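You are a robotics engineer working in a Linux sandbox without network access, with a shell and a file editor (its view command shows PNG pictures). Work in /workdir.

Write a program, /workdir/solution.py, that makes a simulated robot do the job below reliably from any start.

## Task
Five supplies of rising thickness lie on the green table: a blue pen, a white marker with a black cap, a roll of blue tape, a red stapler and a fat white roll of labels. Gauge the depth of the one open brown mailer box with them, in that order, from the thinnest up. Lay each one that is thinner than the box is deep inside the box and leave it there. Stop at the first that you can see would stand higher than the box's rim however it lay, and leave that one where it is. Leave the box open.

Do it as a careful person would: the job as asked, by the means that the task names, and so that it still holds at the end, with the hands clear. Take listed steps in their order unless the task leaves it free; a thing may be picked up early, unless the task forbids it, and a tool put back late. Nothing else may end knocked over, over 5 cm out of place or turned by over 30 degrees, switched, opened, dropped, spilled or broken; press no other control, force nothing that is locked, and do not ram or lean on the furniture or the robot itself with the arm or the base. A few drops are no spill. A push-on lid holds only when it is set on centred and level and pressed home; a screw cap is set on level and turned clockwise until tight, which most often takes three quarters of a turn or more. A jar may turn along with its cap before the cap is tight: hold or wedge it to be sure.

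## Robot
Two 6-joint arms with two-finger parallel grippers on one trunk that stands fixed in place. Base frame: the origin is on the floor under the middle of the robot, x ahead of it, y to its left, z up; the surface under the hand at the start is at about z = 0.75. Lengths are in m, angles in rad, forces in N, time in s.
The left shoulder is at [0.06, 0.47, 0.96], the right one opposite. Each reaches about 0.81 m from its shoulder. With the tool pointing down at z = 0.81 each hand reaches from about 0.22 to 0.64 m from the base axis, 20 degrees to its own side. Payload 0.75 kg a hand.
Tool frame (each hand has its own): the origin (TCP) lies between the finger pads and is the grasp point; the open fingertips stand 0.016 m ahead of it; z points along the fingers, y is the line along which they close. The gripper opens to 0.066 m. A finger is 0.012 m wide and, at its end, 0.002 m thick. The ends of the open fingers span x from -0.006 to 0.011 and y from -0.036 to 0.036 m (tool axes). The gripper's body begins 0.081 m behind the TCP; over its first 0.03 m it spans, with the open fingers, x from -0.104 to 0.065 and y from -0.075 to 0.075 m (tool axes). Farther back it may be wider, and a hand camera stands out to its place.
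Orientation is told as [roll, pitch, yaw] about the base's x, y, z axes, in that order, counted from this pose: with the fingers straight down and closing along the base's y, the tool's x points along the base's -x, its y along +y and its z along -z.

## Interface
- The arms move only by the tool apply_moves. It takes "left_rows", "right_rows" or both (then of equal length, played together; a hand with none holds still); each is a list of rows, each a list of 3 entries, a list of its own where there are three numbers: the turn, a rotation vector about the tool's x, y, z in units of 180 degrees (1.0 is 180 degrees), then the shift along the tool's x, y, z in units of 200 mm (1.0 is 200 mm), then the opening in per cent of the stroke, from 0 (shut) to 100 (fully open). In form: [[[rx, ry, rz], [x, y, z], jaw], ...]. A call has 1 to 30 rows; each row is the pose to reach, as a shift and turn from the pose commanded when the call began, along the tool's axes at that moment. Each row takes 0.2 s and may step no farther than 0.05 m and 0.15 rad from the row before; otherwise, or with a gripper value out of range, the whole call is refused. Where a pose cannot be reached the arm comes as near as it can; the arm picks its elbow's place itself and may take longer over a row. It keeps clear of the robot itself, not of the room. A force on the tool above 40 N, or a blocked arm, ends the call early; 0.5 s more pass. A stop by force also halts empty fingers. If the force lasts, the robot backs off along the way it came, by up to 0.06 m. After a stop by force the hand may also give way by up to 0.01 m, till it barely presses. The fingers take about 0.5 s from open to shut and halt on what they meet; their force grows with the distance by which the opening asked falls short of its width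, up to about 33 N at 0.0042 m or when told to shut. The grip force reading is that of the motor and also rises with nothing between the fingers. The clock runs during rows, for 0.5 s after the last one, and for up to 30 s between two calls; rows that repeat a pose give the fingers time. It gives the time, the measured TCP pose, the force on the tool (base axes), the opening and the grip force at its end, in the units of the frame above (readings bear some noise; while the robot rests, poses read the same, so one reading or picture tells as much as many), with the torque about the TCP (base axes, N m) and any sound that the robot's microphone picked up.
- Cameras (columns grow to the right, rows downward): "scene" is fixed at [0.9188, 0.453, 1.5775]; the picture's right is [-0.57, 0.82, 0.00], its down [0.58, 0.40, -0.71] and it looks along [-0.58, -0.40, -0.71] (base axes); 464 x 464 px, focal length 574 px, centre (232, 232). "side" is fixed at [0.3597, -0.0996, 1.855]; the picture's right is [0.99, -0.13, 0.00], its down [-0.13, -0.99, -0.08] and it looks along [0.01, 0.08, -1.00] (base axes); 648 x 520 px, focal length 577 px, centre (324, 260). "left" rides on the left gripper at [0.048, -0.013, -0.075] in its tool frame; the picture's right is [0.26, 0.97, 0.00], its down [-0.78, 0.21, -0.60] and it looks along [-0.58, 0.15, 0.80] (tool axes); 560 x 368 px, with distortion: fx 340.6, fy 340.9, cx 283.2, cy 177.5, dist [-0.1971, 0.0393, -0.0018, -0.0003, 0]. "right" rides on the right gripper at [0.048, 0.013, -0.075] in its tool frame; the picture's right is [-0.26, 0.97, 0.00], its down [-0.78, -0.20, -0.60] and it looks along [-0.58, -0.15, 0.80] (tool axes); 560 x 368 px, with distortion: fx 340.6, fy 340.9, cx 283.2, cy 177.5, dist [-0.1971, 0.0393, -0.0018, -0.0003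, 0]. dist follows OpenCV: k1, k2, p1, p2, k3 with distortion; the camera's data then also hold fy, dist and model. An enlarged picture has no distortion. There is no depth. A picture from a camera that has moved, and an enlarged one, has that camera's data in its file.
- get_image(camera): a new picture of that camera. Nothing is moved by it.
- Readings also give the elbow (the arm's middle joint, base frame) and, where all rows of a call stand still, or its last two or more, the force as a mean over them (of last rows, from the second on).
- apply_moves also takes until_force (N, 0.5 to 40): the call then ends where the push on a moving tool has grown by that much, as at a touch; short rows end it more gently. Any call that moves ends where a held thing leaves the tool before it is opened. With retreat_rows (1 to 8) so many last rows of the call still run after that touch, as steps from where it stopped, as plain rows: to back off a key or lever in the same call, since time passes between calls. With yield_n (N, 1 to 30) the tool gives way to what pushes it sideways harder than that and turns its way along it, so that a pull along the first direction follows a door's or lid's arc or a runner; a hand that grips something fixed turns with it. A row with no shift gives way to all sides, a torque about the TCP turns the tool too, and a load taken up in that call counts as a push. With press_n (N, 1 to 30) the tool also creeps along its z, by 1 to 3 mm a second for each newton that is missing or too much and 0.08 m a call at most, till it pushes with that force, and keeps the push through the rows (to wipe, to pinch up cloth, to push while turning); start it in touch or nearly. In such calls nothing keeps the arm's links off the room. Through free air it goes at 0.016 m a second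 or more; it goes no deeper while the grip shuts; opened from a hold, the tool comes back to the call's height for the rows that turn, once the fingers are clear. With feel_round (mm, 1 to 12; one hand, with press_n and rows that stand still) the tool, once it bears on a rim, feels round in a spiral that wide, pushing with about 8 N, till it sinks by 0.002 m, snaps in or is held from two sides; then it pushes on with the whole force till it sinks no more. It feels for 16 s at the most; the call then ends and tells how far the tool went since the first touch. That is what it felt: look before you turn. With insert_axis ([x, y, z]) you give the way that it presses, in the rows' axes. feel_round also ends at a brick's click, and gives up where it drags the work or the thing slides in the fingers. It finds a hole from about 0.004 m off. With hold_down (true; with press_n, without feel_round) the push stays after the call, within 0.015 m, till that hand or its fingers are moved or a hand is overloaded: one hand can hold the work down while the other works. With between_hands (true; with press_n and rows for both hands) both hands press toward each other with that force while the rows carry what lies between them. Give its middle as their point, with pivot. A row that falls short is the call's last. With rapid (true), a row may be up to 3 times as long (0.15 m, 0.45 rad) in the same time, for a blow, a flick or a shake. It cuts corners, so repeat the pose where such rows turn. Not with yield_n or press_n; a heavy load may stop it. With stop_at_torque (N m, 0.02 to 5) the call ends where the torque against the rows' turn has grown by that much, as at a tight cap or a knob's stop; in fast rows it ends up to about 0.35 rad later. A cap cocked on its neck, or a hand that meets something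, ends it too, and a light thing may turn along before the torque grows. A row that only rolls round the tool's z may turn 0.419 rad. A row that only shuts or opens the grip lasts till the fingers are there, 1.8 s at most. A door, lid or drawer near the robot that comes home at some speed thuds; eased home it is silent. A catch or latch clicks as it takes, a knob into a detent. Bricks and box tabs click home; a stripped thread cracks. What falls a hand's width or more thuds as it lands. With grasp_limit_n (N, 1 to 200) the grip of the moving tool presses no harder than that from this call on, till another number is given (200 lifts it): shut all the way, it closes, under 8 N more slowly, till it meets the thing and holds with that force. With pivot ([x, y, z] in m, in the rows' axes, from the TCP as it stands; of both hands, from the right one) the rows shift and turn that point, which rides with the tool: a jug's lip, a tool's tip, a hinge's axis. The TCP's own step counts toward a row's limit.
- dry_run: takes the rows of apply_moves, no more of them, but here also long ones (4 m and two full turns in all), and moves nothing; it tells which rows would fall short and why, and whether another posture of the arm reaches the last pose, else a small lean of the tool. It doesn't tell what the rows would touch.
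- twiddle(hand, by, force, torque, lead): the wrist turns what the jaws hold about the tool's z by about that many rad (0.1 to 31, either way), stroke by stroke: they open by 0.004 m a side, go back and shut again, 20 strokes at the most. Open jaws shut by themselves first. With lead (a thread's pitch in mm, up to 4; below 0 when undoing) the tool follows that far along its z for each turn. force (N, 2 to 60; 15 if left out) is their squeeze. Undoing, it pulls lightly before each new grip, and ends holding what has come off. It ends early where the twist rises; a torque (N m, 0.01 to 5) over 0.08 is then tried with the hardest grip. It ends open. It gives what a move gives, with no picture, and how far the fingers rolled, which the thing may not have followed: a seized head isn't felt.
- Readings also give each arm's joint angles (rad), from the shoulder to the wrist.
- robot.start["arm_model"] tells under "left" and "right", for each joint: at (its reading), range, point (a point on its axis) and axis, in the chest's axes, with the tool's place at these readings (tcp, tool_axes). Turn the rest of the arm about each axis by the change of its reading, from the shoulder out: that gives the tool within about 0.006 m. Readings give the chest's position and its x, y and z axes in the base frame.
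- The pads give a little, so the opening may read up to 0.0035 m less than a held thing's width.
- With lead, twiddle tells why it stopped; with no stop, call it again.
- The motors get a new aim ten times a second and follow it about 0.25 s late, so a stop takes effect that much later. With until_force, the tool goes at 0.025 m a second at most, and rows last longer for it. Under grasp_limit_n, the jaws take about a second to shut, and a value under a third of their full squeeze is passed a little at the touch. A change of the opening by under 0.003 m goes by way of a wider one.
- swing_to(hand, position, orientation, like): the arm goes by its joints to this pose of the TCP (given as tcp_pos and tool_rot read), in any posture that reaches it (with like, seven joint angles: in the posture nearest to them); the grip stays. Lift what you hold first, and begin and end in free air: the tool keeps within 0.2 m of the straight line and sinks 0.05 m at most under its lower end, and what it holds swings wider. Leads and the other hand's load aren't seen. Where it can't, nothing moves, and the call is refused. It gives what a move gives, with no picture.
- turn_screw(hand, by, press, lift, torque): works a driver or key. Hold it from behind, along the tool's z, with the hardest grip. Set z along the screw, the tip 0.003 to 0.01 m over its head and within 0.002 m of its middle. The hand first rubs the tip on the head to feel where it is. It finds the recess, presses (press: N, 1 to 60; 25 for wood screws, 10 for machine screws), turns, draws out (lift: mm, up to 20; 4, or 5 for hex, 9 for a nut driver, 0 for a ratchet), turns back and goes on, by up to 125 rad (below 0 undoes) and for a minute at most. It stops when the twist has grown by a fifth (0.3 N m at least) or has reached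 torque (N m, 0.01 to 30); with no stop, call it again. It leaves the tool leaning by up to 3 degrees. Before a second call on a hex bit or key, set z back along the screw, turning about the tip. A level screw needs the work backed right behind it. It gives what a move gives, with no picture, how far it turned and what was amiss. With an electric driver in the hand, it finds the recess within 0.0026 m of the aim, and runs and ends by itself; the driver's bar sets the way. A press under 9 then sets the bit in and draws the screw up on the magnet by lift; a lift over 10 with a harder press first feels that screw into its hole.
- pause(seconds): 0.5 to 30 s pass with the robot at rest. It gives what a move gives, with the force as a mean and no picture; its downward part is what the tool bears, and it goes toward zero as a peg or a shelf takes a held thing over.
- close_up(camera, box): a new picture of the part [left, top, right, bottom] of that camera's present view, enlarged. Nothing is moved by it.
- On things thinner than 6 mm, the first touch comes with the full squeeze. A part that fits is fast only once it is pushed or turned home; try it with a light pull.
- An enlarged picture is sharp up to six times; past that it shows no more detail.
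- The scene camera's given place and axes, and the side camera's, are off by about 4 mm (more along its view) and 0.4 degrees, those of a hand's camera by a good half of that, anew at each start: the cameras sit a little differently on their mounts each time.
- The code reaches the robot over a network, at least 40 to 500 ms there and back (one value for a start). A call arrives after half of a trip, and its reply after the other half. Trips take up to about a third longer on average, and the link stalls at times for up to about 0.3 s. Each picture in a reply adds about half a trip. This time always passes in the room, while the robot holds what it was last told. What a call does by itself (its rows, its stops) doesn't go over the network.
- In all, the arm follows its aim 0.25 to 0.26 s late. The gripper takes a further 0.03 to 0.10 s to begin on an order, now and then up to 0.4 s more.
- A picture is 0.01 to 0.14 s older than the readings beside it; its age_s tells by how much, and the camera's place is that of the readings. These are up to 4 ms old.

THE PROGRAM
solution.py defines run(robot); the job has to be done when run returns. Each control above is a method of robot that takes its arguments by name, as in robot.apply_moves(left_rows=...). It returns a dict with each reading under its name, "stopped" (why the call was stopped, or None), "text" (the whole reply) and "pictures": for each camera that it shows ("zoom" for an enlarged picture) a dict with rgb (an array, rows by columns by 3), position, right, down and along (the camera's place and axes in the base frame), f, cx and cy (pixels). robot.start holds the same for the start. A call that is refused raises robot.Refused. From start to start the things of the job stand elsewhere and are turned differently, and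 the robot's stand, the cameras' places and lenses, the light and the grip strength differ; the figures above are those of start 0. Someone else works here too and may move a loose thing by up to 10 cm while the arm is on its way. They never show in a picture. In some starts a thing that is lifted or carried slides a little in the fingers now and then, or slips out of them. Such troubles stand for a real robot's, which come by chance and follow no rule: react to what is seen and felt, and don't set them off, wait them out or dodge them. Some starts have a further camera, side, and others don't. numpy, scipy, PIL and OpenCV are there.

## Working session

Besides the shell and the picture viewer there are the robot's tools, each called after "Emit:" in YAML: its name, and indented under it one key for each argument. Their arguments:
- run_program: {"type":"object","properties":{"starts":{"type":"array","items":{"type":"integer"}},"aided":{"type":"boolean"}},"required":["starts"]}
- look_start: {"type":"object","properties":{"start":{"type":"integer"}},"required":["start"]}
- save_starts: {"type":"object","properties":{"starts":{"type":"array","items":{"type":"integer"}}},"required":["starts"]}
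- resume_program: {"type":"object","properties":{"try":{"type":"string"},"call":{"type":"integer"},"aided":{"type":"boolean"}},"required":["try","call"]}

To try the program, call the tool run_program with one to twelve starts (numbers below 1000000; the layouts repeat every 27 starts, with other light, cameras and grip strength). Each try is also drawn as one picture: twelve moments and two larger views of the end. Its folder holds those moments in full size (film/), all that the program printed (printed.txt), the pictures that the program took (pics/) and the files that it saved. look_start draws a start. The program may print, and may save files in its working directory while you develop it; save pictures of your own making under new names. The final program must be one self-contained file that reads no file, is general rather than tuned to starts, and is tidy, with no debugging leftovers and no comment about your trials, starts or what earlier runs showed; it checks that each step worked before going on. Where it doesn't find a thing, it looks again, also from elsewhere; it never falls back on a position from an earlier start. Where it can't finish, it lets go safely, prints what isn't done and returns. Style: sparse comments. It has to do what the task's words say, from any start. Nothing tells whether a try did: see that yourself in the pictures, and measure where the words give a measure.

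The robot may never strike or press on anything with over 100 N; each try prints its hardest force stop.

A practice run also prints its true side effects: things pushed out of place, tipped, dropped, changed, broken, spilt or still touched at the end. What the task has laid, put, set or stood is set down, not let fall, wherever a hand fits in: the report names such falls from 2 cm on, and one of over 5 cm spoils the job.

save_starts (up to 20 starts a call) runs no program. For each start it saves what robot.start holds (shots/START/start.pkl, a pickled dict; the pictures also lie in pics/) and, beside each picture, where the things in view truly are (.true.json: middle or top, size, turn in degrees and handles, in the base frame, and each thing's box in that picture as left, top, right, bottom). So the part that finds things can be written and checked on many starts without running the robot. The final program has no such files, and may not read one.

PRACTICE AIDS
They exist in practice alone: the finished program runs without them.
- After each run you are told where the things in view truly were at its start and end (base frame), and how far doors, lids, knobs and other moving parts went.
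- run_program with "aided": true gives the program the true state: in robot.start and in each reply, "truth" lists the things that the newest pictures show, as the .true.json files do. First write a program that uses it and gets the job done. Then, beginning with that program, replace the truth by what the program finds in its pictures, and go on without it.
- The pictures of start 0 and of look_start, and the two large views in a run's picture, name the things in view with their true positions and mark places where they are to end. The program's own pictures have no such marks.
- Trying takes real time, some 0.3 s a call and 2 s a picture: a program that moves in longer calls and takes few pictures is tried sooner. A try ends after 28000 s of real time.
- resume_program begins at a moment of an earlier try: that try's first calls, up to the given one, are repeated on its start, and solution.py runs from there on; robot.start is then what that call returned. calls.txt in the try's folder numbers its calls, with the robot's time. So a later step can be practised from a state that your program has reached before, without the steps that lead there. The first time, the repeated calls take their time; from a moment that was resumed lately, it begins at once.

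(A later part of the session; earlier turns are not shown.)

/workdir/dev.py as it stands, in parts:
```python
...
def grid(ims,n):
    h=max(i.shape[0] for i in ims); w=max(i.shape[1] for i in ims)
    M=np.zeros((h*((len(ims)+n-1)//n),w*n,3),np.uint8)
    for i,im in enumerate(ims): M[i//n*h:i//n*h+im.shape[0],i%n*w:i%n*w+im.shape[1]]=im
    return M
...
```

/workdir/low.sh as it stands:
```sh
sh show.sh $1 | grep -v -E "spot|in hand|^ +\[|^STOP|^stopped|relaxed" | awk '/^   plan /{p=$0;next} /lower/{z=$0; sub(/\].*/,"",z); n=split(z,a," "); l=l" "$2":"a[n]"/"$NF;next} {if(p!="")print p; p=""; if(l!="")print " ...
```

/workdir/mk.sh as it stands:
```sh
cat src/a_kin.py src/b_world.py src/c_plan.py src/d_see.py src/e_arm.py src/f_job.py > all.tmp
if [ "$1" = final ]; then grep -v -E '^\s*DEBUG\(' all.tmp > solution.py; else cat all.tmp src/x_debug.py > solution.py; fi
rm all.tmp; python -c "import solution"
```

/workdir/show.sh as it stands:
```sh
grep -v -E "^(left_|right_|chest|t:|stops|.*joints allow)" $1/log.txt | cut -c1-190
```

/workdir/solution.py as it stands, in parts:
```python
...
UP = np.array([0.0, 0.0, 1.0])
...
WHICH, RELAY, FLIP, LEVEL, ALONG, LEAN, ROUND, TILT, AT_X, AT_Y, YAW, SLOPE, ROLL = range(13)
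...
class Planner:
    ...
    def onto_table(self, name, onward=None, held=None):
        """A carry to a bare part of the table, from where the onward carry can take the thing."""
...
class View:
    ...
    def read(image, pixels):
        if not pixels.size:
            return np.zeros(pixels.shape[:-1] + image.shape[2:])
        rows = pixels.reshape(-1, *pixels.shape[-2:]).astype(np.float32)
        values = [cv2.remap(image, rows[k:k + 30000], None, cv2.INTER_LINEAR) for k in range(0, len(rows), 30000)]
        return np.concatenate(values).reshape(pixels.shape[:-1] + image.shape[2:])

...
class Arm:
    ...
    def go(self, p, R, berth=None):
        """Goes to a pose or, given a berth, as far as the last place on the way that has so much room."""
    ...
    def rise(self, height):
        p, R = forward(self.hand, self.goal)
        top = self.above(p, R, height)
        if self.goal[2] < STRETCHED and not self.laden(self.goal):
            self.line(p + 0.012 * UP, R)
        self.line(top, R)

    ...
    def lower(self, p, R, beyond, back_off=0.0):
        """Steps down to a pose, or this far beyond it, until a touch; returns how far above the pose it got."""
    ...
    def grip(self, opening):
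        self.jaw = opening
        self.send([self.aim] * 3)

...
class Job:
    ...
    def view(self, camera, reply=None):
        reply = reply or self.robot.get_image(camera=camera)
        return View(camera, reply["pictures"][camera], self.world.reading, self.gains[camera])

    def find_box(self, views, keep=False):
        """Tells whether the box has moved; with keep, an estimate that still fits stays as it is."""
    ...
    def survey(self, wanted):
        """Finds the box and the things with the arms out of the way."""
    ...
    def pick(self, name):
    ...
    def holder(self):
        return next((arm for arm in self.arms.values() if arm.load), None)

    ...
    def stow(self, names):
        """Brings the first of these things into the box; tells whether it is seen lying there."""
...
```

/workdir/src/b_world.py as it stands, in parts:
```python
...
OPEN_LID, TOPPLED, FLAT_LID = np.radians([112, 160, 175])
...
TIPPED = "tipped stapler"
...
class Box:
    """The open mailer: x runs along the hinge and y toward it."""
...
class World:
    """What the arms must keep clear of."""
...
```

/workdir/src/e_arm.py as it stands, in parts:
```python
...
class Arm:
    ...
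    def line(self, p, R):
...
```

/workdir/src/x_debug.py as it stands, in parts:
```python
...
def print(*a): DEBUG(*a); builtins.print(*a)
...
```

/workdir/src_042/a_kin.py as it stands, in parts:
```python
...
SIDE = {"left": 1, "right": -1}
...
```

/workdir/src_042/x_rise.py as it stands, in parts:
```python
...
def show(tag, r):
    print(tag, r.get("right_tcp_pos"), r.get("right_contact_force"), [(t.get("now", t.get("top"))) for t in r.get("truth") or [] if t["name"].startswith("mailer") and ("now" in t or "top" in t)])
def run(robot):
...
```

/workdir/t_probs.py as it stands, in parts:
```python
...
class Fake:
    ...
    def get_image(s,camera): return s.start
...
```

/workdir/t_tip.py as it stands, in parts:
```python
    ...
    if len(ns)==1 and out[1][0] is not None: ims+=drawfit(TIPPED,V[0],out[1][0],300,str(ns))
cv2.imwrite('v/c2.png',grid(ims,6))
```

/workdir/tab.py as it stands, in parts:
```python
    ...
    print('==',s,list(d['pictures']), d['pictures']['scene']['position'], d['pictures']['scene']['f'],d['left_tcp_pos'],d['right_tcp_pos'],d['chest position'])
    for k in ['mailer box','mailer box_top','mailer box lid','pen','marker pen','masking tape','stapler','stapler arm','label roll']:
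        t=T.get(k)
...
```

```bash
cd /workdir && sh low.sh runs/044_start162 | sed -n '/===== stapler/,$p'; grep -E "spot (tipped|stapler)|in hand" runs/044_start162/log.txt | cut -c1-170; ls runs/044_start162/*.pkl | xargs -n1 basename | tr '\n' ' '
```

```text
===== stapler
box [ 0.635 -0.019 [366.9 112.2 0.0794 0.54 False | err [-5. -5. 0.9 lid None
   relay tipped stapler [-0.127  0.     0.251  0.     0.     0.391  0.    -0.1    0.009 -0.334  0.545  0.     0.    11.5
go right room [  26.   35.  111. 1012. ends [126.  26. len 780 s e [0.57 1.58
  follow tipped stapler [ 0.1  1.4 -0.2  4.4 0.38 0.74 | err [ -0. -14. -173 tilt 91 z [0.749, 0.788
   lower 14:13.5/4.9 11:10.9/4.5 8:8.9/4.7 5:5.5/4.3 2:3.9/4.9 -1:1.8/6.7 -4:-1.2/6.4
  width 0.032 short -1.2
Trying again: the tipped stapler slipped out of the fingers.
go right room [  33.   41.  111. 1012. ends [ 33. 124. len 765 s e [-0.24  2.14
box [ 0.635 -0.021 [366.8 112.2 0.0795 0.53 False | err [-5. -7. 0.8 lid None
   relay tipped stapler [-0.602  0.     0.587  0.     0.     0.296  0.    -0.094 -0.015 -0.221  0.539  0.     0.    9.72
go right room [  25.   35.  111. 1012. ends [124.  25. len 774 s e [0.56 1.57
  follow tipped stapler [ 0.6  1.9 -0.9  4.  0.36 0.73 | err [ -1. -15. -173 tilt 91 z [0.749, 0.788
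   lower 14:13.5/4.3 11:10.3/4.6 8:8.9/5.3 5:5.5/5.1 2:2.8/5.5 -1:1.4/7.1 -4:-0.5/7.6 -7:-4.8/7.0
  width 0.0311 short -4.8
Trying again: the tipped stapler slipped out of the fingers.
go right room [  33.   43.  111. 1012. ends [ 33. 124. len 759 s e [-0.24  2.14
box [ 0.635 -0.021 [366.7 112.4 0.0795 0.54 False | err [-5. -8. 0.7 lid None
   relay tipped stapler [-0.229  0.     0.048  0.     0.     0.114  0.     0.03  -0.058 -0.226  3.502  0.     0.    6.12
go right room [  24.   33.  111. 1012. ends [124.  24. len 810 s e [0.68 1.34
  follow tipped stapler [ 5.9  6.8 -4.4 -0.9 0.37 0.67 | err [  3. -11. -176 tilt 91 z [0.749, 0.788
   lower 14:14./5.9 11:13.3/7.1 8:12./8.9 5:10.3/10.1 2:6.9/9.3 -1:-0.3/4.7 -4:-2.2/7.7
  width 0.0314 short -2.2
  lay at [ 0.325 -0.266 -2.781  0.75  sink 0.015
go right room [14. 37. 77. 53. ends [14. 90. len 585 s e [0.45 1.88
box [ 0.635 -0.02  [366.9 112.3 0.0793 0.55 False | err [-5. -7. 0.9 lid None
  swing 0 0 planned slope 0.0 | err [  4. -17. -174 tilt 28 z [0.848, 0.905
  beyond 0
go right room [50. 43. 76. 82. ends [90. 50. len 312 s e [0.62 1.88
   lower 14:15./4.0 11:11.3/4.8 8:8.5/4.6 5:4.7/4.6 2:2.4/3.9 -1:0.5/6.8 -4:-1.6/7.6 -7:-3.6/8.0
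  before release 0.0307 | err [  1. -21. -171 tilt 28 z [0.749, 0.797
go right room [  33.   11.   75. 1012. ends [ 33. 124. len 645 s e [-0.24  2.14
box [ 0.635 -0.02  [366.8 112.3 0.0794 0.55 False | err [-5. -7. 0.8 lid None
   plan stapler [-0.347  1.    -0.766  0.142  0.002 -0.488  0.    -0.148 -0.059 -0.052  0.675  0.003 -0.1   2.47
   relay stapler [-0.871  0.    -0.437  0.542  0.003  0.072  0.     0.102 -0.001 -0.288  1.625  0.     0.    1.63
   plan stapler [-0.516 -0.714  0.668  0.001  0.014  0.489  0.    -0.021 -0.06  -0.054 -2.462 -0.028  0.085 3.8
go right room [  61.   38.   57. 1012. ends [124.  61. len 789 s e [0.61 1.46
  follow stapler [ 7.4  1.6 -0.1  7.9 0.62 0.63 | err [ 5. -0. -0 tilt 0 z [0.75, 0.782
   lower 14:14.2/4.6 11:11.3/5.6 8:7.5/4.1 5:4.9/3.9 2:1.9/5.8 -1:-1.4/4.2
  width 0.0325 short -1.4
  lay at [ 0.616 -0.053 -2.346  0.753 sink 0.002
go right room [41. 44. 47. 34. ends [41. 87. len 564 s e [0.99 0.59
box [ 0.636 -0.02  [366.5 111.9 0.081 0.48 False | err [-4. -7. 0.5 lid 113.3
  swing 0.0 0 planned slope -0.03 | err [  3. -11. 1 tilt 8 z [0.849, 0.889
  beyond 0
go right room [46. 48. 48. 64. ends [85. 46. len 69 s e [1.04 0.71
   lower 14:13.9/3.4 11:10.7/2.8 8:5./2.1 5:4.4/2.6 2:1.7/3.9 -1:-0.8/2.8
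  before release 0.0325 | err [-3. -7. -0 tilt 7 z [0.758, 0.797
  follow stapler [ 2.2  0.4 -0.9  1.2 0.5 0.56 | err [-3. -6. -1 tilt 0 z [0.753, 0.785
go right room [  45.   27.   68. 1012. ends [ 47. 124. len 951 s e [-0.24  2.14
box [ 0.642 -0.02  [366.8 112.5 0.0796 0.56 False | err [ 2. -7. 0.8 lid 113.3
Done.
  spot tipped stapler [ 0.567 -0.211  3.486  0.75 ] 0.91 | err [ -0. -16.] -172 tilt 91 z [0.749, 0.788]
  spot tipped stapler [ 0.567 -0.21   3.495  0.75 ] 1.12 | err [ -0. -15.] -172 tilt 91 z [0.749, 0.788]
  spot tipped stapler [ 0.567 -0.211  3.486  0.75 ] 1.11 | err [ -0. -16.] -172 tilt 91 z [0.749, 0.788]
  spot tipped stapler [ 0.567 -0.211  3.48   0.75 ] 1.13 | err [ -0. -16.] -173 tilt 91 z [0.749, 0.788]
   in hand [-2.2   1.36  0.37 -0.01  0.04] [0.16 0.37 0.18 0.4  0.44 0.43 0.43 0.41 0.43 0.43 0.43 0.08 0.01 0.09 0.  ]
  spot tipped stapler [ 0.545 -0.22   3.48   0.75 ] 1.11 | err [ -2. -17.] -172 tilt 91 z [0.749, 0.788]
   in hand [-7.92  1.39 -1.29  0.    0.01] [ 0.18  0.34  0.36  0.35  0.34  0.41  0.41  0.41  0.36  0.36  0.36  0.   -0.   -0.01 -0.02]
  spot tipped stapler [ 0.534 -0.232  3.437  0.75 ] 1.15 | err [ -3. -17.] -172 tilt 91 z [0.749, 0.788]
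   in hand [-2.21  1.84 -0.39 -0.02 -0.02] [0.1  0.24 0.3  0.33 0.32 0.31 0.32 0.32 0.31 0.31 0.33 0.09 0.03 0.03 0.04]
  spot stapler [ 0.319 -0.234  0.192  0.75 ] 1.38 | err [-2. -2.] -0 tilt 0 z [0.75, 0.782]
   in hand [-16.9    3.17  -2.62  -0.    -0.02] [0.24 0.27 0.33 0.34 0.37 0.34 0.37 0.34 0.33 0.26 0.19 0.03 0.03 0.01 0.01]
   in hand 0.0 steep 0.0 0.78
  spot stapler [ 0.613 -0.052  3.945  0.75 ] 1.24 | err [-8. -5.] 0 tilt 0 z [0.753, 0.785]
r000_start.pkl r001_side.pkl r002_scene.pkl r003_side.pkl r004_scene.pkl r005_side.pkl r006_scene.pkl r007_side.pkl r008_scene.pkl r011_right.pkl r022_right.pkl r027_side.pkl r028_scene.pkl r030_right.pkl r042_right.pkl r047_side.pkl r048_scene.pkl r050_right.pkl r061_right.pkl r064_side.pkl r065_scene.pkl r076_right.pkl r080_side.pkl r081_scene.pkl r083_right.pkl r093_right.pkl r100_side.pkl r101_scene.pkl r102_right.pkl r111_right.pkl r115_right.pkl r119_side.pkl r120_scene.pkl 
```

```bash
cd /workdir && grep -n -B2 -A12 "width 0.032 short" runs/044_start162/log.txt | cut -c1-200; python - <<'E'
from lib import *
ims=[]
P=sorted(glob.glob('runs/044_start162/pics/*_right.png')); print(P)
for g in P[1:10]:
    im=cv2.imread(g); cv2.putText(im,g[-14:],(4,14),0,.5,(255,0,255),1); ims.append(im)
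cv2.imwrite('v/c2.png',grid(ims,3))
for n in (22,42,61,76):
    d=pickle.load(open(f'runs/044_start162/r{n:03d}_right.pkl','rb')); print(n,d['right_tcp_pos'],d['right_tool_rot'],d['right_gripper_width'],d['right_gripper_force'],d['all']['stapler'],d['all']['stapler arm']['now'])
E
```

```text
52-   lower -4 pos [ 2.1  1.2 -1.2] [-7.8, -4.0, 6.4]
53-   relaxed [ 1.8  0.7 -1.4] [-9.0, -5.5, -1.3]
54:  width 0.032 short -1.2
55-      [22 right t=475 cpu=24]
56-   in hand [-2.2   1.36  0.37 -0.01  0.04] [0.16 0.37 0.18 0.4  0.44 0.43 0.43 0.41 0.43 0.43 0.43 0.08 0.01 0.09 0.  ]
57-Trying again: the tipped stapler slipped out of the fingers.
58-go right room [  33.   41.  111. 1012.] ends [ 33. 124.] len 765 s e [-0.24  2.14]
59-      [27 side t=487 cpu=26]
60-      [28 scene t=487 cpu=26]
61-box [ 0.635 -0.021] [366.8 112.2] 0.0795 0.53 False | err [-5. -7.] 0.8 lid None
62-  spot tape [0.527 0.029 0.    0.75 ] 1.69 | err [-6. -2.] 0 tilt 0 z [0.753, 0.778]
63-  spot tipped stapler [ 0.545 -0.22   3.48   0.75 ] 1.11 | err [ -2. -17.] -172 tilt 91 z [0.749, 0.788]
64-  spot labels [ 0.238 -0.455  0.     0.75 ] 1.02 | err [-5. -5.] 0 tilt 0 z [0.75, 0.856]
65-  spot marker [ 0.66  -0.088  0.85   0.75 ] 1.17 | err [-8. -4.] -0 tilt 36 z [0.748, 0.775]
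66-  spot pen [0.619 0.017 0.721 0.75 ] 1.21 | err [-5. -3.] -1 tilt 72 z [0.752, 0.766]
['runs/044_start162/pics/248_right.png', 'runs/044_start162/pics/259_right.png', 'runs/044_start162/pics/270_right.png', 'runs/044_start162/pics/279_right.png', 'runs/044_start162/pics/291_right.png', 'runs/044_start162/pics/300_right.png', 'runs/044_start162/pics/311_right.png', 'runs/044_start162/pics/327_right.png', 'runs/044_start162/pics/334_right.png', 'runs/044_start162/pics/344_right.png', 'runs/044_start162/pics/354_right.png', 'runs/044_start162/pics/363_right.png', 'runs/044_start162/pics/367_right.png']
22 [0.567, -0.2233, 0.7802] [0.112, -0.389, 0.293] 0.032 31.2 {'name': 'stapler', 'centre': [0.567, -0.192, 0.769], 'size': [0.15, 0.038, 0.032], 'yaw': 11.0, 'tilt': 92, 'foot_top_z': [0.749, 0.789]} -0.0
42 [0.5483, -0.2323, 0.7762] [0.091, -0.302, 0.3] 0.0311 31.4 {'name': 'stapler', 'centre': [0.547, -0.203, 0.769], 'size': [0.15, 0.038, 0.032], 'yaw': 11.0, 'tilt': 91, 'foot_top_z': [0.749, 0.788]} -0.0
61 [0.5422, -0.238, 0.7768] [-0.035, -0.12, 0.218] 0.0314 31.1 {'name': 'stapler', 'centre': [0.536, -0.212, 0.77], 'size': [0.15, 0.038, 0.032], 'yaw': 8.0, 'tilt': 85, 'foot_top_z': [0.75, 0.791]} -0.0
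76 [0.3256, -0.2576, 0.7953] [-1.04, -0.066, 0.471] 0.0307 30.2 {'name': 'stapler', 'centre': [0.324, -0.245, 0.773], 'size': [0.15, 0.038, 0.032], 'yaw': 12.0, 'tilt': 28, 'foot_top_z': [0.749, 0.797]} 2.4
```

View /workdir/v/c2.png

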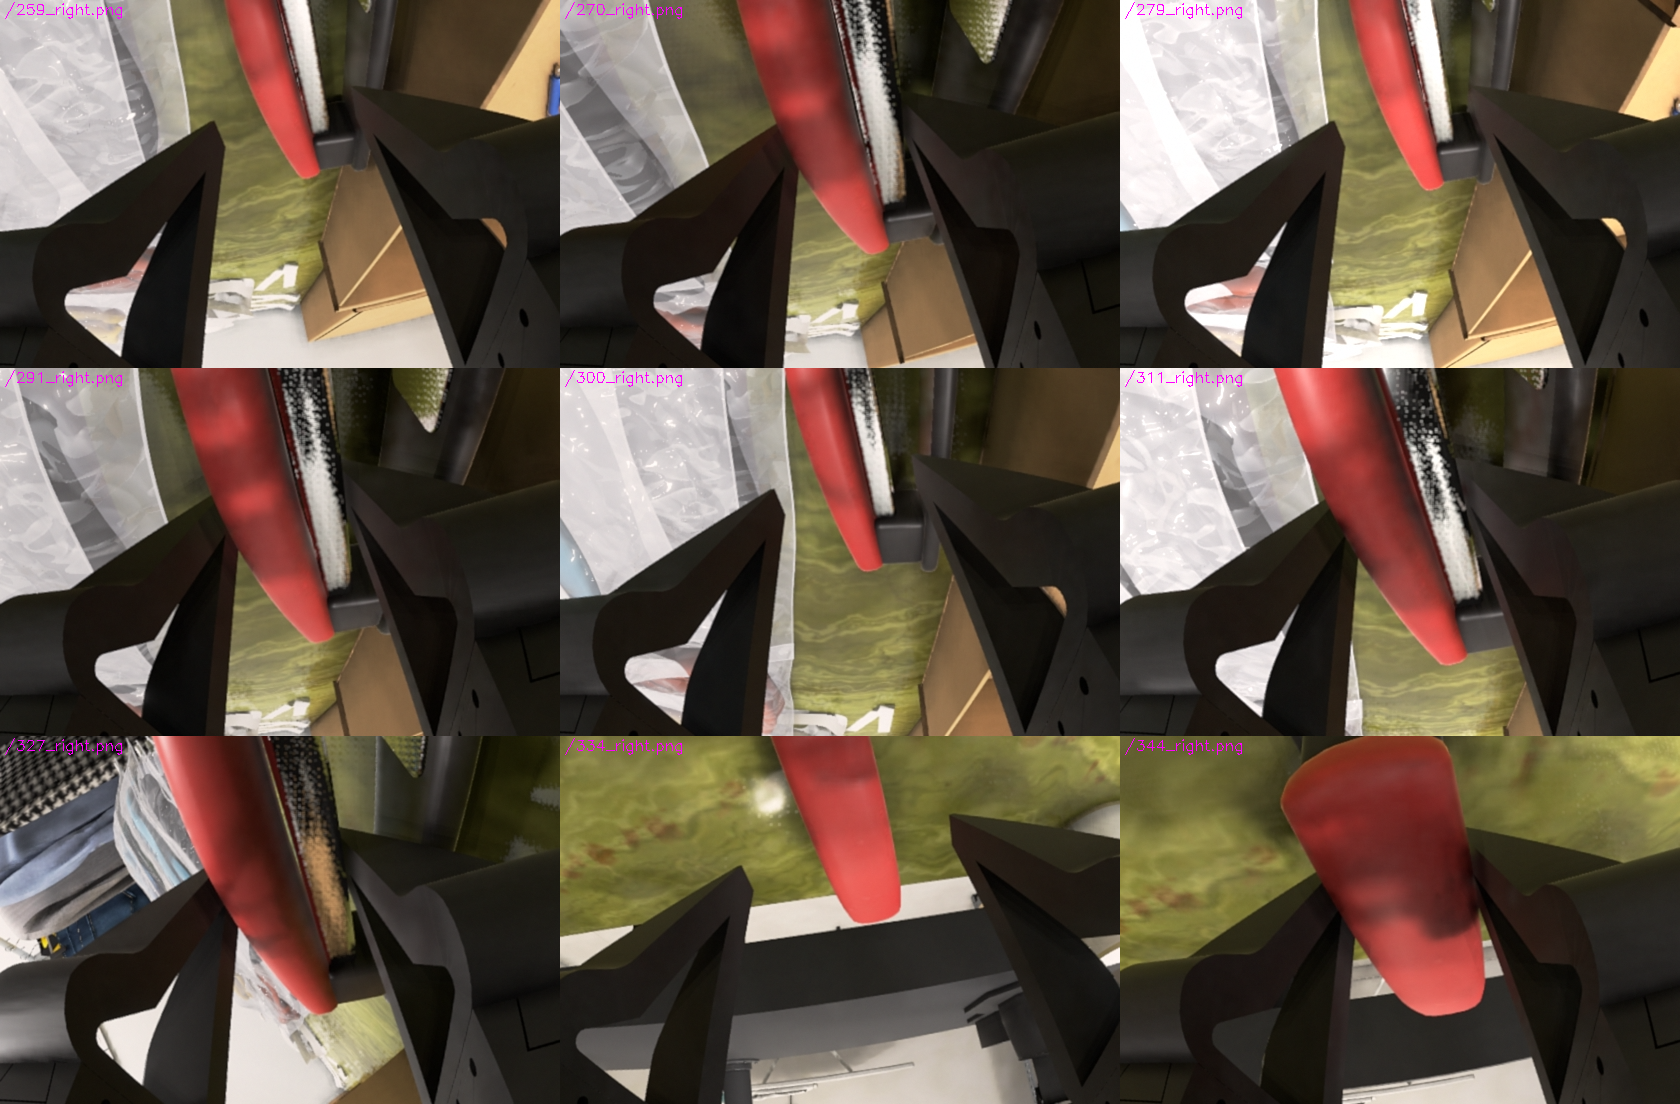

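```bash
cd /workdir && ls runs/044_start162/film; sed -n '232,245p' runs/044_start162/calls.txt; sed -n '255,262p' runs/044_start162/calls.txt
```

```text
00_432s.png
01_436s.png
02_445s.png
03_450s.png
04_479s.png
05_487s.png
06_519s.png
07_547s.png
08_569s.png
09_602s.png
10_652s.png
11_652s.png
232 470.8 s apply_moves
233 471.6 s apply_moves
234 472.4 s apply_moves
235 473.2 s apply_moves
236 474.0 s apply_moves
237 475.4 s apply_moves
238 475.4 s get_image
239 477.7 s apply_moves
240 479.5 s apply_moves
241 480.7 s apply_moves
242 486.8 s apply_moves
243 486.8 s get_image
244 487.0 s get_image
245 497.4 s apply_moves
255 505.5 s apply_moves
256 506.3 s apply_moves
257 507.6 s apply_moves
258 507.7 s get_image
259 509.4 s apply_moves
260 511.2 s apply_moves
261 512.5 s apply_moves
262 518.6 s apply_moves
```

```bash
cd /workdir && cat src/a_kin.py src/b_world.py src/c_plan.py src/d_see.py src/e_arm.py src/f_job.py > solution.py && cat >> solution.py <<'E'
def DEBUG(*a): pass
def CHECK(*a): return ''
def run(robot):
    w = World(); w.box = Box(0.635, -0.019, 0.12, OPEN_LID)
    arms = {h: Arm(robot, w, h, np.random.default_rng(0)) for h in SIDE}; a = arms['right']
    a.jaw = 0; a.load = (TIPPED, (np.zeros(3), np.eye(3)))
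    p, R = a.pose
    for k in range(1, 8):
        a.line(p - R[:, 2] * 0.006 * k, R)
        r = robot.get_image(camera='side')
        t = [t for t in r['truth'] if t['name'] == 'stapler']
        print(k, a.pose[0], a.width, a.reading['right_contact_force'], t and (t[0]['centre'], t[0]['tilt'], t[0]['foot_top_z']))
    robot.get_image(camera='right')
E
```

```text
(no output)
```

Emit:
resume_program:
  try: "044_start162"
  call: 238
  aided: true

```text
start 162: the program ran to its end; ended at 483 s after 16 calls; force stops 0; side effects: stapler tipped; stapler arm is still touched; picture: runs/045_start162/film.png
truly, at the start (base frame, m): pen middle [0.272, 0.148, 0.755], turned -168.0 degrees; mailer box top [0.64, -0.015, 0.753], turned 6.0 degrees; marker pen middle [0.267, -0.092, 0.759], turned -151.0 degrees; masking tape middle [0.37, 0.331, 0.762], turned 164.0 degrees; stapler middle [0.278, -0.338, 0.766], turned -23.0 degrees; dust flap middle [0.455, 0.141, 0.981], turned to 0.0 degrees (shut 0.0, open 60.0); mailer box lid middle [0.617, 0.191, 0.97], turned to 112.2 degrees (shut 0.0, open 112.0); front flap middle [0.61, 0.259, 1.148], turned to 90.0 degrees (shut 0.0, open 90.0); stapler arm middle [0.279, -0.339, 0.791], turned to -0.0 degrees (shut 0.0, open 9.0); label roll middle [0.243, -0.45, 0.803], turned -90.0 degrees
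truly, at the end (base frame, m): pen middle [0.624, 0.02, 0.759], turned 42.0 degrees; mailer box top [0.64, -0.014, 0.753], turned 6.0 degrees; marker pen middle [0.668, -0.084, 0.761], turned 49.0 degrees; masking tape middle [0.533, 0.031, 0.765], turned 104.0 degrees; stapler middle [0.555, -0.201, 0.81], turned 11.0 degrees; stapler arm middle [0.561, -0.226, 0.809], turned to -0.0 degrees (shut 0.0, open 9.0); bagged black top middle [0.607, -0.434, 0.764], turned -92.0 degrees; bagged grey top middle [0.579, -0.442, 0.783], turned -91.0 degrees; mailer box middle [0.64, -0.013, 0.792], turned 6.0 degrees; bagged light blue top middle [0.579, -0.473, 0.798], turned -88.0 degrees; bagged rainbow top middle [0.635, -0.513, 0.814], turned -93.0 degrees; bagged orange sweatshirt middle [0.836, -0.43, 0.775], turned -93.0 degrees; label roll middle [0.243, -0.45, 0.803], turned -90.0 degrees; bagged yellow top middle [0.848, -0.476, 0.797], turned -102.0 degrees; dust flap middle [0.454, 0.145, 0.98], turned to 0.5 degrees (shut 0.0, open 60.0); ribbon middle [0.96, -0.175, 0.751]
truly, parts that move: dust flap turns from 0 (shut) to 60 (open) degrees: 0 at the start, 0 to 0.5 on the way, 0.5 at the end; mailer box lid turns from 0 (shut) to 112 (open) degrees: 112.2 at the start, 112.2 to 112.2 on the way, 112.2 at the end; front flap turns from 0 (shut) to 90 (open) degrees: 90 at the start, 0 to 90 on the way, 0 at the end; stapler arm turns from 0 (shut) to 9 (open) degrees: -0 at the start, -0 to -0 on the way, -0 at the end
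1 [ 0.5664 -0.2235  0.7876] 0.032 [18.5, 9.0, -10.9] ([0.566, -0.193, 0.776], 92, [0.757, 0.796])
2 [ 0.5646 -0.2247  0.7938] 0.032 [17.6, 8.6, -11.2] ([0.565, -0.194, 0.782], 92, [0.763, 0.802])
3 [ 0.5632 -0.2262  0.7992] 0.032 [18.0, 9.3, -10.7] ([0.563, -0.195, 0.788], 92, [0.769, 0.808])
4 [ 0.5607 -0.2277  0.8042] 0.032 [17.6, 9.6, -10.2] ([0.561, -0.197, 0.793], 92, [0.773, 0.812])
5 [ 0.5593 -0.2288  0.8104] 0.032 [18.4, 8.5, -11.0] ([0.56, -0.198, 0.799], 92, [0.78, 0.819])
6 [ 0.5567 -0.2301  0.8155] 0.032 [17.2, 9.7, -9.7] ([0.557, -0.199, 0.804], 92, [0.785, 0.824])
7 [ 0.555  -0.2321  0.8211] 0.032 [18.6, 8.5, -10.9] ([0.555, -0.201, 0.81], 92, [0.791, 0.83])
```

```bash
cd /workdir && sed -i 's/^PRELAID = .*/PRELAID = []/' src/x_debug.py && cat > src/x_tip.py <<'E'

FORCE = [0]
_laying = laying
def laying(name, X, site):
    if FORCE[0] and name == 'stapler':
        X = X.copy(); X[..., ROLL] = FORCE[0]
    tool, pose, rest, sink = _laying(name, X, site)
    return tool, pose, rest, sink
def work(self):
    self.find_box([self.view(camera, self.robot.start) for camera in self.gains])
    self.survey(['stapler'])
    k = int(abs(self.world.things['stapler'][0][0]) * 1e5)
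    FORCE[0] = 1.1 * (-1) ** k
    self.carry, self.site = self.planner.onto_table('stapler')[0]
    self.pick('stapler'); arm = self.holder()
    (p, R), pose, rest, _ = laying('stapler', self.carry, self.site)
    arm.go(p + 0.1 * UP, R); arm.go(p + 0.03 * UP, R); arm.lower(p, R, 0.0)
    arm.load = None; self.world.things['stapler'] = rest
    arm.grip(0.046); arm.line(arm.pose[0] - 0.06 * R[:, 2] * (1, 1, 0), R); arm.rise(0.06)
    FORCE[0] = 0
    DEBUG('===== stapler')
    return [] if self.stow(['stapler']) else ['stapler']
Job.work = work
E
sh mk.sh && cat src/x_tip.py >> solution.py
```

```text
(no output)
```

Emit:
run_program:
  starts: [189,190,191,194]
  aided: true

```text
start 189: the program ran to its end; ended at 192 s after 103 calls; force stops 0; side effects: none; picture: runs/046_start189/film.png
truly, at the start (base frame, m): pen middle [0.272, 0.148, 0.755], turned -168.0 degrees; mailer box top [0.64, -0.015, 0.753], turned 6.0 degrees; marker pen middle [0.267, -0.092, 0.759], turned -151.0 degrees; masking tape middle [0.37, 0.331, 0.762], turned 164.0 degrees; stapler middle [0.278, -0.338, 0.766], turned -23.0 degrees; dust flap middle [0.455, 0.141, 0.981], turned to 0.0 degrees (shut 0.0, open 60.0); mailer box lid middle [0.617, 0.191, 0.97], turned to 112.2 degrees (shut 0.0, open 112.0); front flap middle [0.61, 0.259, 1.148], turned to 90.0 degrees (shut 0.0, open 90.0); stapler arm middle [0.279, -0.339, 0.791], turned to -0.0 degrees (shut 0.0, open 9.0); mailer box middle [0.64, -0.014, 0.792], turned 6.0 degrees; label roll middle [0.243, -0.45, 0.803], turned -90.0 degrees
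truly, at the end (base frame, m): pen middle [0.272, 0.148, 0.755], turned -168.0 degrees; mailer box top [0.64, -0.015, 0.753], turned 6.0 degrees; marker pen middle [0.267, -0.092, 0.759], turned -151.0 degrees; masking tape middle [0.37, 0.331, 0.762], turned 164.0 degrees; stapler middle [0.615, -0.044, 0.769], turned 46.0 degrees; label roll middle [0.243, -0.45, 0.803], turned -90.0 degrees; dust flap middle [0.455, 0.141, 0.981], turned to 0.0 degrees (shut 0.0, open 60.0)
truly, parts that move: dust flap turns from 0 (shut) to 60 (open) degrees: 0 at the start, 0 to 0 on the way, 0 at the end; mailer box lid turns from 0 (shut) to 112 (open) degrees: 112.2 at the start, 112.2 to 112.2 on the way, 112.2 at the end; front flap turns from 0 (shut) to 90 (open) degrees: 90 at the start, 0 to 90 on the way, 0 at the end; stapler arm turns from 0 (shut) to 9 (open) degrees: -0 at the start, -0 to 1.9 on the way, -0 at the end; dust flap turns from 0 (shut) to 60 (open) degrees: 0 at the start, 0 to 0 on the way, 0 at the end; dust flap turns from 0 (shut) to 60 (open) degrees: 0 at the start, 0 to 0 on the way, 0 at the end; front flap turns from 0 (shut) to 90 (open) degrees: 0 at the start, 0 to 0 on the way, 0 at the end; front flap turns from 0 (shut) to 90 (open) degrees: 90 at the start, 90 to 90 on the way, 90 at the end
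Done.

start 190: the program ran to its end; ended at 199 s after 104 calls; force stops 0; side effects: none; picture: runs/046_start190/film.png
truly, at the start (base frame, m): pen middle [0.285, 0.078, 0.755], turned -77.0 degrees; mailer box top [0.633, -0.056, 0.753], turned -178.0 degrees; marker pen middle [0.33, -0.141, 0.759], turned -107.0 degrees; masking tape middle [0.245, 0.222, 0.762], turned 3.0 degrees; stapler middle [0.36, -0.356, 0.766], turned -50.0 degrees; dust flap middle [0.471, -0.237, 0.981], turned to 0.0 degrees (shut 0.0, open 60.0); stapler arm middle [0.361, -0.357, 0.791], turned to -0.0 degrees (shut 0.0, open 9.0); mailer box lid middle [0.639, -0.263, 0.97], turned to 112.2 degrees (shut 0.0, open 112.0); front flap middle [0.642, -0.331, 1.148], turned to 90.0 degrees (shut 0.0, open 90.0); mailer box middle [0.633, -0.057, 0.792], turned -178.0 degrees; bagged navy top middle [0.617, 0.327, 0.782], turned -88.0 degrees
truly, at the end (base frame, m): pen middle [0.285, 0.078, 0.755], turned -77.0 degrees; mailer box top [0.633, -0.056, 0.753], turned -178.0 degrees; marker pen middle [0.33, -0.141, 0.759], turned -107.0 degrees; masking tape middle [0.245, 0.222, 0.762], turned 3.0 degrees; stapler middle [0.565, -0.067, 0.769], turned -169.0 degrees; dust flap middle [0.471, -0.237, 0.981], turned to 0.0 degrees (shut 0.0, open 60.0); label roll middle [0.245, -0.55, 0.803], turned -90.0 degrees
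truly, parts that move: dust flap turns from 0 (shut) to 60 (open) degrees: 0 at the start, 0 to 0 on the way, 0 at the end; stapler arm turns from 0 (shut) to 9 (open) degrees: -0 at the start, -0 to 1.8 on the way, -0 at the end; mailer box lid turns from 0 (shut) to 112 (open) degrees: 112.2 at the start, 112.2 to 112.2 on the way, 112.2 at the end; front flap turns from 0 (shut) to 90 (open) degrees: 90 at the start, 90 to 90 on the way, 90 at the end; dust flap turns from 0 (shut) to 60 (open) degrees: 0 at the start, 0 to 0 on the way, 0 at the end; dust flap turns from 0 (shut) to 60 (open) degrees: 0 at the start, 0 to 0 on the way, 0 at the end; front flap turns from 0 (shut) to 90 (open) degrees: 90 at the start, 90 to 90 on the way, 90 at the end; front flap turns from 0 (shut) to 90 (open) degrees: 0 at the start, 0 to 0 on the way, 0 at the end
Done.

start 191: the program ran to its end; ended at 251 s after 144 calls; force stops 0; side effects: none; picture: runs/046_start191/film.png
truly, at the start (base frame, m): pen middle [0.287, 0.113, 0.755], turned 132.0 degrees; mailer box top [0.647, 0.04, 0.753], turned -177.0 degrees; marker pen middle [0.378, -0.029, 0.759], turned 71.0 degrees; masking tape middle [0.345, 0.346, 0.762], turned 124.0 degrees; stapler middle [0.362, -0.303, 0.766], turned 165.0 degrees; dust flap middle [0.489, -0.144, 0.981], turned to 0.0 degrees (shut 0.0, open 60.0); stapler arm middle [0.361, -0.303, 0.791], turned to -0.0 degrees (shut 0.0, open 9.0); mailer box lid middle [0.657, -0.167, 0.97], turned to 112.2 degrees (shut 0.0, open 112.0); front flap middle [0.661, -0.235, 1.148], turned to 90.0 degrees (shut 0.0, open 90.0)
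truly, at the end (base frame, m): pen middle [0.287, 0.113, 0.755], turned 132.0 degrees; mailer box top [0.647, 0.04, 0.753], turned -177.0 degrees; marker pen middle [0.378, -0.029, 0.759], turned 71.0 degrees; masking tape middle [0.345, 0.346, 0.762], turned 124.0 degrees; stapler middle [0.628, 0.075, 0.769], turned -39.0 degrees; label roll middle [0.273, -0.45, 0.803], turned -90.0 degrees; dust flap middle [0.489, -0.144, 0.981], turned to 0.1 degrees (shut 0.0, open 60.0)
truly, parts that move: dust flap turns from 0 (shut) to 60 (open) degrees: 0 at the start, 0 to 0.1 on the way, 0.1 at the end; stapler arm turns from 0 (shut) to 9 (open) degrees: -0 at the start, -0 to 0.5 on the way, -0 at the end; mailer box lid turns from 0 (shut) to 112 (open) degrees: 112.2 at the start, 112.2 to 112.2 on the way, 112.2 at the end; front flap turns from 0 (shut) to 90 (open) degrees: 90 at the start, 0 to 90 on the way, 90 at the end; dust flap turns from 0 (shut) to 60 (open) degrees: 0 at the start, 0 to 0 on the way, 0 at the end; dust flap turns from 0 (shut) to 60 (open) degrees: 0 at the start, 0 to 0.1 on the way, 0.1 at the end; front flap turns from 0 (shut) to 90 (open) degrees: 90 at the start, 90 to 90 on the way, 90 at the end; front flap turns from 0 (shut) to 90 (open) degrees: 0 at the start, 0 to 0 on the way, 0 at the end
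Trying again: the fingers did not get the stapler.
Trying again: the stapler was gripped at the wrong place.
Done.

start 194: the program ran to its end; ended at 197 s after 103 calls; force stops 0; side effects: none; picture: runs/046_start194/film.png
truly, at the start (base frame, m): pen middle [0.309, 0.099, 0.755], turned 63.0 degrees; mailer box top [0.637, 0.051, 0.753], turned -119.0 degrees; marker pen middle [0.322, -0.153, 0.759], turned -42.0 degrees; masking tape middle [0.32, 0.279, 0.762], turned -126.0 degrees; stapler middle [0.403, -0.289, 0.766], turned 172.0 degrees; stapler arm middle [0.402, -0.289, 0.791], turned to -0.0 degrees (shut 0.0, open 9.0); label roll middle [0.302, -0.4, 0.803], turned -90.0 degrees; dust flap middle [0.711, -0.18, 0.981], turned to 0.0 degrees (shut 0.0, open 60.0); mailer box middle [0.638, 0.051, 0.792], turned -119.0 degrees; bagged grey top middle [0.629, -0.391, 0.783], turned -91.0 degrees; bagged light blue top middle [0.629, -0.422, 0.798], turned -88.0 degrees; bagged black top middle [0.657, -0.384, 0.764], turned -92.0 degrees
truly, at the end (base frame, m): pen middle [0.309, 0.099, 0.755], turned 63.0 degrees; mailer box top [0.637, 0.051, 0.753], turned -119.0 degrees; marker pen middle [0.322, -0.153, 0.759], turned -42.0 degrees; masking tape middle [0.32, 0.279, 0.762], turned -126.0 degrees; stapler middle [0.561, 0.021, 0.769], turned 61.0 degrees; label roll middle [0.302, -0.4, 0.803], turned -90.0 degrees
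truly, parts that move: stapler arm turns from 0 (shut) to 9 (open) degrees: -0 at the start, -0 to 2.1 on the way, -0 at the end; dust flap turns from 0 (shut) to 60 (open) degrees: 0 at the start, 0 to 0 on the way, 0 at the end; mailer box lid turns from 0 (shut) to 112 (open) degrees: 112.2 at the start, 112.2 to 112.3 on the way, 112.3 at the end; dust flap turns from 0 (shut) to 60 (open) degrees: 0 at the start, 0 to 0 on the way, 0 at the end; dust flap turns from 0 (shut) to 60 (open) degrees: 0 at the start, 0 to 0 on the way, 0 at the end; front flap turns from 0 (shut) to 90 (open) degrees: 0 at the start, 0 to 0 on the way, 0 at the end
Done.
```

```bash
cd /workdir && for s in 189 190 194; do echo "## $s"; sh show.sh runs/046_start$s | sed -n '/===== stapler/,$p' | grep -E "spot (tipped|stapler)|width|relay tipped|before release|follow" | cut -c1-150; done; echo "## 191"; sh show.sh runs/046_start191 | sed -n '/===== stapler/,$p' | grep -E "spot (tipped|stapler)|width|relay|plan|before release|follow|Trying|in hand|\[[0-9]+ (left|right)" | cut -c1-170
```

```text
## 189
  spot tipped stapler [ 0.275 -0.265  4.632  0.75 ] 1.09 | err [ 9. -1.] -7 tilt 91 z [0.749, 0.788]
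   relay tipped stapler [-0.081  0.     0.459  0.     0.    -0.     0.    -0.    -0.041 -0.307  2.639  0.     0.   ] 0.74
  follow tipped stapler [ 1.8 -3.7 -1.5  6.8] 0.45 0.73 | err [11. -5.] -8 tilt 91 z [0.749, 0.788]
  width 0.0315 short -1.8
  before release 0.0316 | err [ -8. -13.] -3 tilt 33 z [0.749, 0.799]
  spot stapler [ 0.305 -0.325  2.668  0.75 ] 1.24 | err [-5. -0.] -0 tilt 0 z [0.75, 0.782]
  follow stapler [-0.4  4.9 -1.2 11. ] 0.62 0.7 | err [-5.  5.] -1 tilt 0 z [0.75, 0.782]
  width 0.0318 short -1.5
  before release 0.0318 | err [ 8. -1.] -1 tilt 4 z [0.757, 0.795]
  follow stapler [-2.6 -4.2  2.   4.5] 0.42 0.53 | err [ 4. -4.] 1 tilt 0 z [0.753, 0.785]
## 190
  spot tipped stapler [ 0.337 -0.309  3.483  0.75 ] 0.78 | err [  4. -10.] -173 tilt 91 z [0.749, 0.788]
   relay tipped stapler [-0.33   0.    -0.394  0.     0.     0.14   0.     0.051 -0.019 -0.324 -0.18   0.     0.   ] 1.05
  follow tipped stapler [3.1 4.6 3.7 2.5] 0.36 0.73 | err [ 7. -5.] -170 tilt 91 z [0.749, 0.788]
  width 0.031 short -2.0
  before release 0.0308 | err [-13.   8.] -171 tilt 30 z [0.749, 0.801]
  spot stapler [ 0.351 -0.291  5.85   0.75 ] 1.12 | err [1. 4.] 175 tilt 0 z [0.75, 0.782]
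  follow stapler [ 6.4 -1.8  7.6  2.2] 0.37 0.56 | err [8. 2.] -177 tilt 0 z [0.75, 0.782]
  width 0.032 short -3.7
  before release 0.032 | err [12.  5.] -178 tilt 8 z [0.757, 0.806]
  follow stapler [-0.9 -0.2  0.9  4.1] 0.36 0.59 | err [9. 5.] -178 tilt 0 z [0.753, 0.785]
## 194
  spot tipped stapler [ 0.395 -0.248  1.11   0.75 ] 1.05 | err [-11.  11.] -7 tilt 91 z [0.749, 0.788]
   relay tipped stapler [-0.425  0.    -0.82   0.     0.     0.     0.    -0.     0.063 -0.247  2.895  0.     0.   ] 0.74
  follow tipped stapler [ 3.3 -1.8 -0.3  2.5] 0.38 0.73 | err [-7.  9.] -8 tilt 91 z [0.749, 0.788]
  width 0.0306 short -2.4
  before release 0.0304 | err [-15. -11.] -5 tilt 26 z [0.75, 0.796]
  spot stapler [ 0.425 -0.258  2.948  0.75 ] 1.14 | err [-5.  8.] -0 tilt 0 z [0.75, 0.782]
  follow stapler [ 0.8 -5.9 -0.2  3.7] 0.49 0.52 | err [-4.  2.] -0 tilt 0 z [0.75, 0.782]
  width 0.0325 short -1.4
  before release 0.0325 | err [3. 6.] -1 tilt 11 z [0.76, 0.821]
  follow stapler [-0.4 -3.4  1.7  1.3] 0.52 0.56 | err [1. 1.] -0 tilt 0 z [0.753, 0.785]
## 191
  spot stapler [ 0.341 -0.246  3.632  0.75 ] 1.4 | err [-0. -4.] 0 tilt 0 z [0.75, 0.782]
   plan stapler [ 0.76   0.373  0.054  0.129 -0.     0.465  0.     0.15   0.062 -0.059 -0.803 -0.001 -0.095] 1.87
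   plan stapler [ 0.76   1.     0.054  0.129 -0.     0.465  0.     0.15   0.062 -0.059 -0.803 -0.001 -0.095] 1.87
   relay stapler [-0.477  0.     0.302 -0.931  0.     0.045  0.    -0.    -0.068 -0.038  1.584  0.     0.   ] 0.0
      [36 right t=68 cpu=20]
  follow stapler [-3.   8.9 -1.2  7.8] 0.51 0.56 | err [-3.  5.] -1 tilt 0 z [0.75, 0.782]
  width 0.0 short -0.6
Trying again: the fingers did not get the stapler.
  spot stapler [ 0.41  -0.189  3.584  0.75 ] 1.26 | err [-0. -4.] 0 tilt 0 z [0.75, 0.782]
   plan stapler [ 0.76   1.     0.054  0.129  0.     0.465  0.     0.148  0.061 -0.06  -0.829  0.003 -0.099] 1.88
   relay stapler [-0.454  0.    -0.227 -0.048  0.001  0.264  0.    -0.    -0.07  -0.032  1.042  0.     0.   ] 0.03
      [52 right t=95 cpu=26]
  follow stapler [-2.  12.5 -1.   4.3] 0.33 0.48 | err [-2.  8.] -1 tilt 0 z [0.75, 0.782]
  width 0.0377 short 0.9
      [63 right t=105 cpu=27]
   in hand [21.51  0.31 -5.21 -0.   -0.01] [0.06 0.1  0.12 0.11 0.12 0.12 0.13 0.15 0.16 0.15 0.15 0.25 0.15 0.15 0.15]
Trying again: the stapler was gripped at the wrong place.
  spot stapler [ 0.409 -0.187  3.596  0.75 ] 1.39 | err [-0. -4.] 0 tilt 0 z [0.75, 0.782]
   plan stapler [ 0.683  0.521 -0.854  0.553  0.001 -0.467  0.     0.096  0.063 -0.058  2.38  -0.     0.097] 1.87
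   relay stapler [-0.03   0.    -0.874  0.126  0.     0.312  0.    -0.    -0.077 -0.088 -1.622  0.     0.   ] 1.47
      [70 right t=125 cpu=34]
  follow stapler [-2.3 11.6 -2.2  3.4] 0.34 0.52 | err [-2.  8.] -2 tilt 0 z [0.75, 0.782]
  width 0.0318 short -3.3
      [81 right t=135 cpu=35]
   in hand [-3.69 -0.07 -4.95 -0.01  0.  ] [-0.02  0.11  0.07  0.09  0.15  0.14  0.16  0.17  0.18  0.15  0.12  0.13  0.07  0.04  0.01]
      [88 right t=149 cpu=36]
   in hand 0.0 steep 0.0 0.74
  swing 0.0 0 planned slope 0.0 | err [-1. 21.] -3 tilt 2 z [0.858, 0.894]
      [99 right t=159 cpu=36]
  before release 0.0317 | err [-1.  5.] -3 tilt 2 z [0.75, 0.784]
      [102 right t=162 cpu=36]
  follow stapler [-2.2  6.5  3.1  6.8] 0.41 0.56 | err [-3. 12.] 0 tilt 0 z [0.75, 0.782]
  spot stapler [ 0.288 -0.077  4.706  0.75 ] 1.22 | err [ 4. -5.] -0 tilt 0 z [0.75, 0.782]
   plan stapler [ 0.59  -0.636 -0.726  0.865 -0.001 -0.469  0.     0.     0.062 -0.057  2.362  0.001  0.092] 0.67
      [108 left t=177 cpu=41]
  follow stapler [-9.7 15.6 -2.2  4.5] 0.51 0.56 | err [-5. 10.] -2 tilt 0 z [0.75, 0.782]
  width 0.0315 short -3.5
      [119 left t=188 cpu=41]
   in hand [-8.42 -3.65 -3.37 -0.    0.01] [ 0.22  0.25  0.23  0.25  0.23  0.26  0.17  0.23  0.2   0.16  0.16 -0.08 -0.08 -0.09 -0.16]
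      [128 left t=221 cpu=45]
   in hand 0.0 steep 0.0 0.63
  swing 0.0 0 planned slope 0.0 | err [-13.   4.] -1 tilt 6 z [0.864, 0.904]
      [137 left t=230 cpu=45]
  before release 0.0315 | err [-12.  -0.] -2 tilt 6 z [0.752, 0.795]
      [141 left t=234 cpu=45]
  follow stapler [-0.5  3.7  2.1  4.9] 0.52 0.57 | err [-12.   3.] -1 tilt 0 z [0.753, 0.785]
```

```bash
cd /workdir && sh mk.sh final && wc solution.py && awk 'length>120{print FILENAME":"NR": "length": "$0}' solution.py; python -m pyflakes solution.py 2>&1 | head; grep -n -i -E "debug|check\(|truth|pickle|start [0-9]|trial|open\(" solution.py; python - <<'E'
import ast,re
src=open('/workdir/solution.py').read(); t=ast.parse(src)
names=[]
for n in ast.walk(t):
    if isinstance(n,(ast.FunctionDef,ast.ClassDef)): names.append(n.name)
for n in t.body:
    if isinstance(n,ast.Assign):
        for x in n.targets: names+=[y.id for y in ast.walk(x) if isinstance(y,ast.Name)]
print('once:',[n for n in names if len(re.findall(r'\b%s\b'%n,src))<2])
for f in ast.walk(t):
    if isinstance(f,ast.FunctionDef):
        st={n.id for n in ast.walk(f) if isinstance(n,ast.Name) and isinstance(n.ctx,ast.Store)}|{a.arg for a in f.args.args}
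        ld={n.id for n in ast.walk(f) if isinstance(n,ast.Name) and isinstance(n.ctx,ast.Load)}
        u=st-ld-{'_','self'}
        if u: print(f.name,u)
at={n.attr for n in ast.walk(t) if isinstance(n,ast.Attribute) and isinstance(n.ctx,ast.Store)}-{n.attr for n in ast.walk(t) if isinstance(n,ast.Attribute) and isinstance(n.ctx,ast.Load)}
print('attrs',at)
E
```

```text
 1823 11505 89722 solution.py
solution.py:957: 123: STAPLER_TOP = np.array([(x, y, z + h) for x, z, half in ((-0.069, 0.046, 0.012), (-0.045, 0.047, 0.016), (0, 0.044, 0.016),
solution.py:1232: 121:     depths = [climb(lambda Y: box_match(view, view.edges(CARD, 0.6), Y, box_in_sight(view, fit)) - (Y[:, 4] / 0.03) ** 2,
python3.13: No module named pyflakes
456:                trial = q.copy()
457:                trial[1:-1] = np.clip(q[1:-1] - step * way / LEVER, *space.limits)
458:                new = merit(trial)
459:                if new < value and slack(resample(trial, 0.01)).min() > -0.002:
460:                    q, value, step, path = trial, new, min(step * 1.6, 0.05), trial
once: ['run']
ease {'rounds'}
laying {'width'}
attrs set()
```

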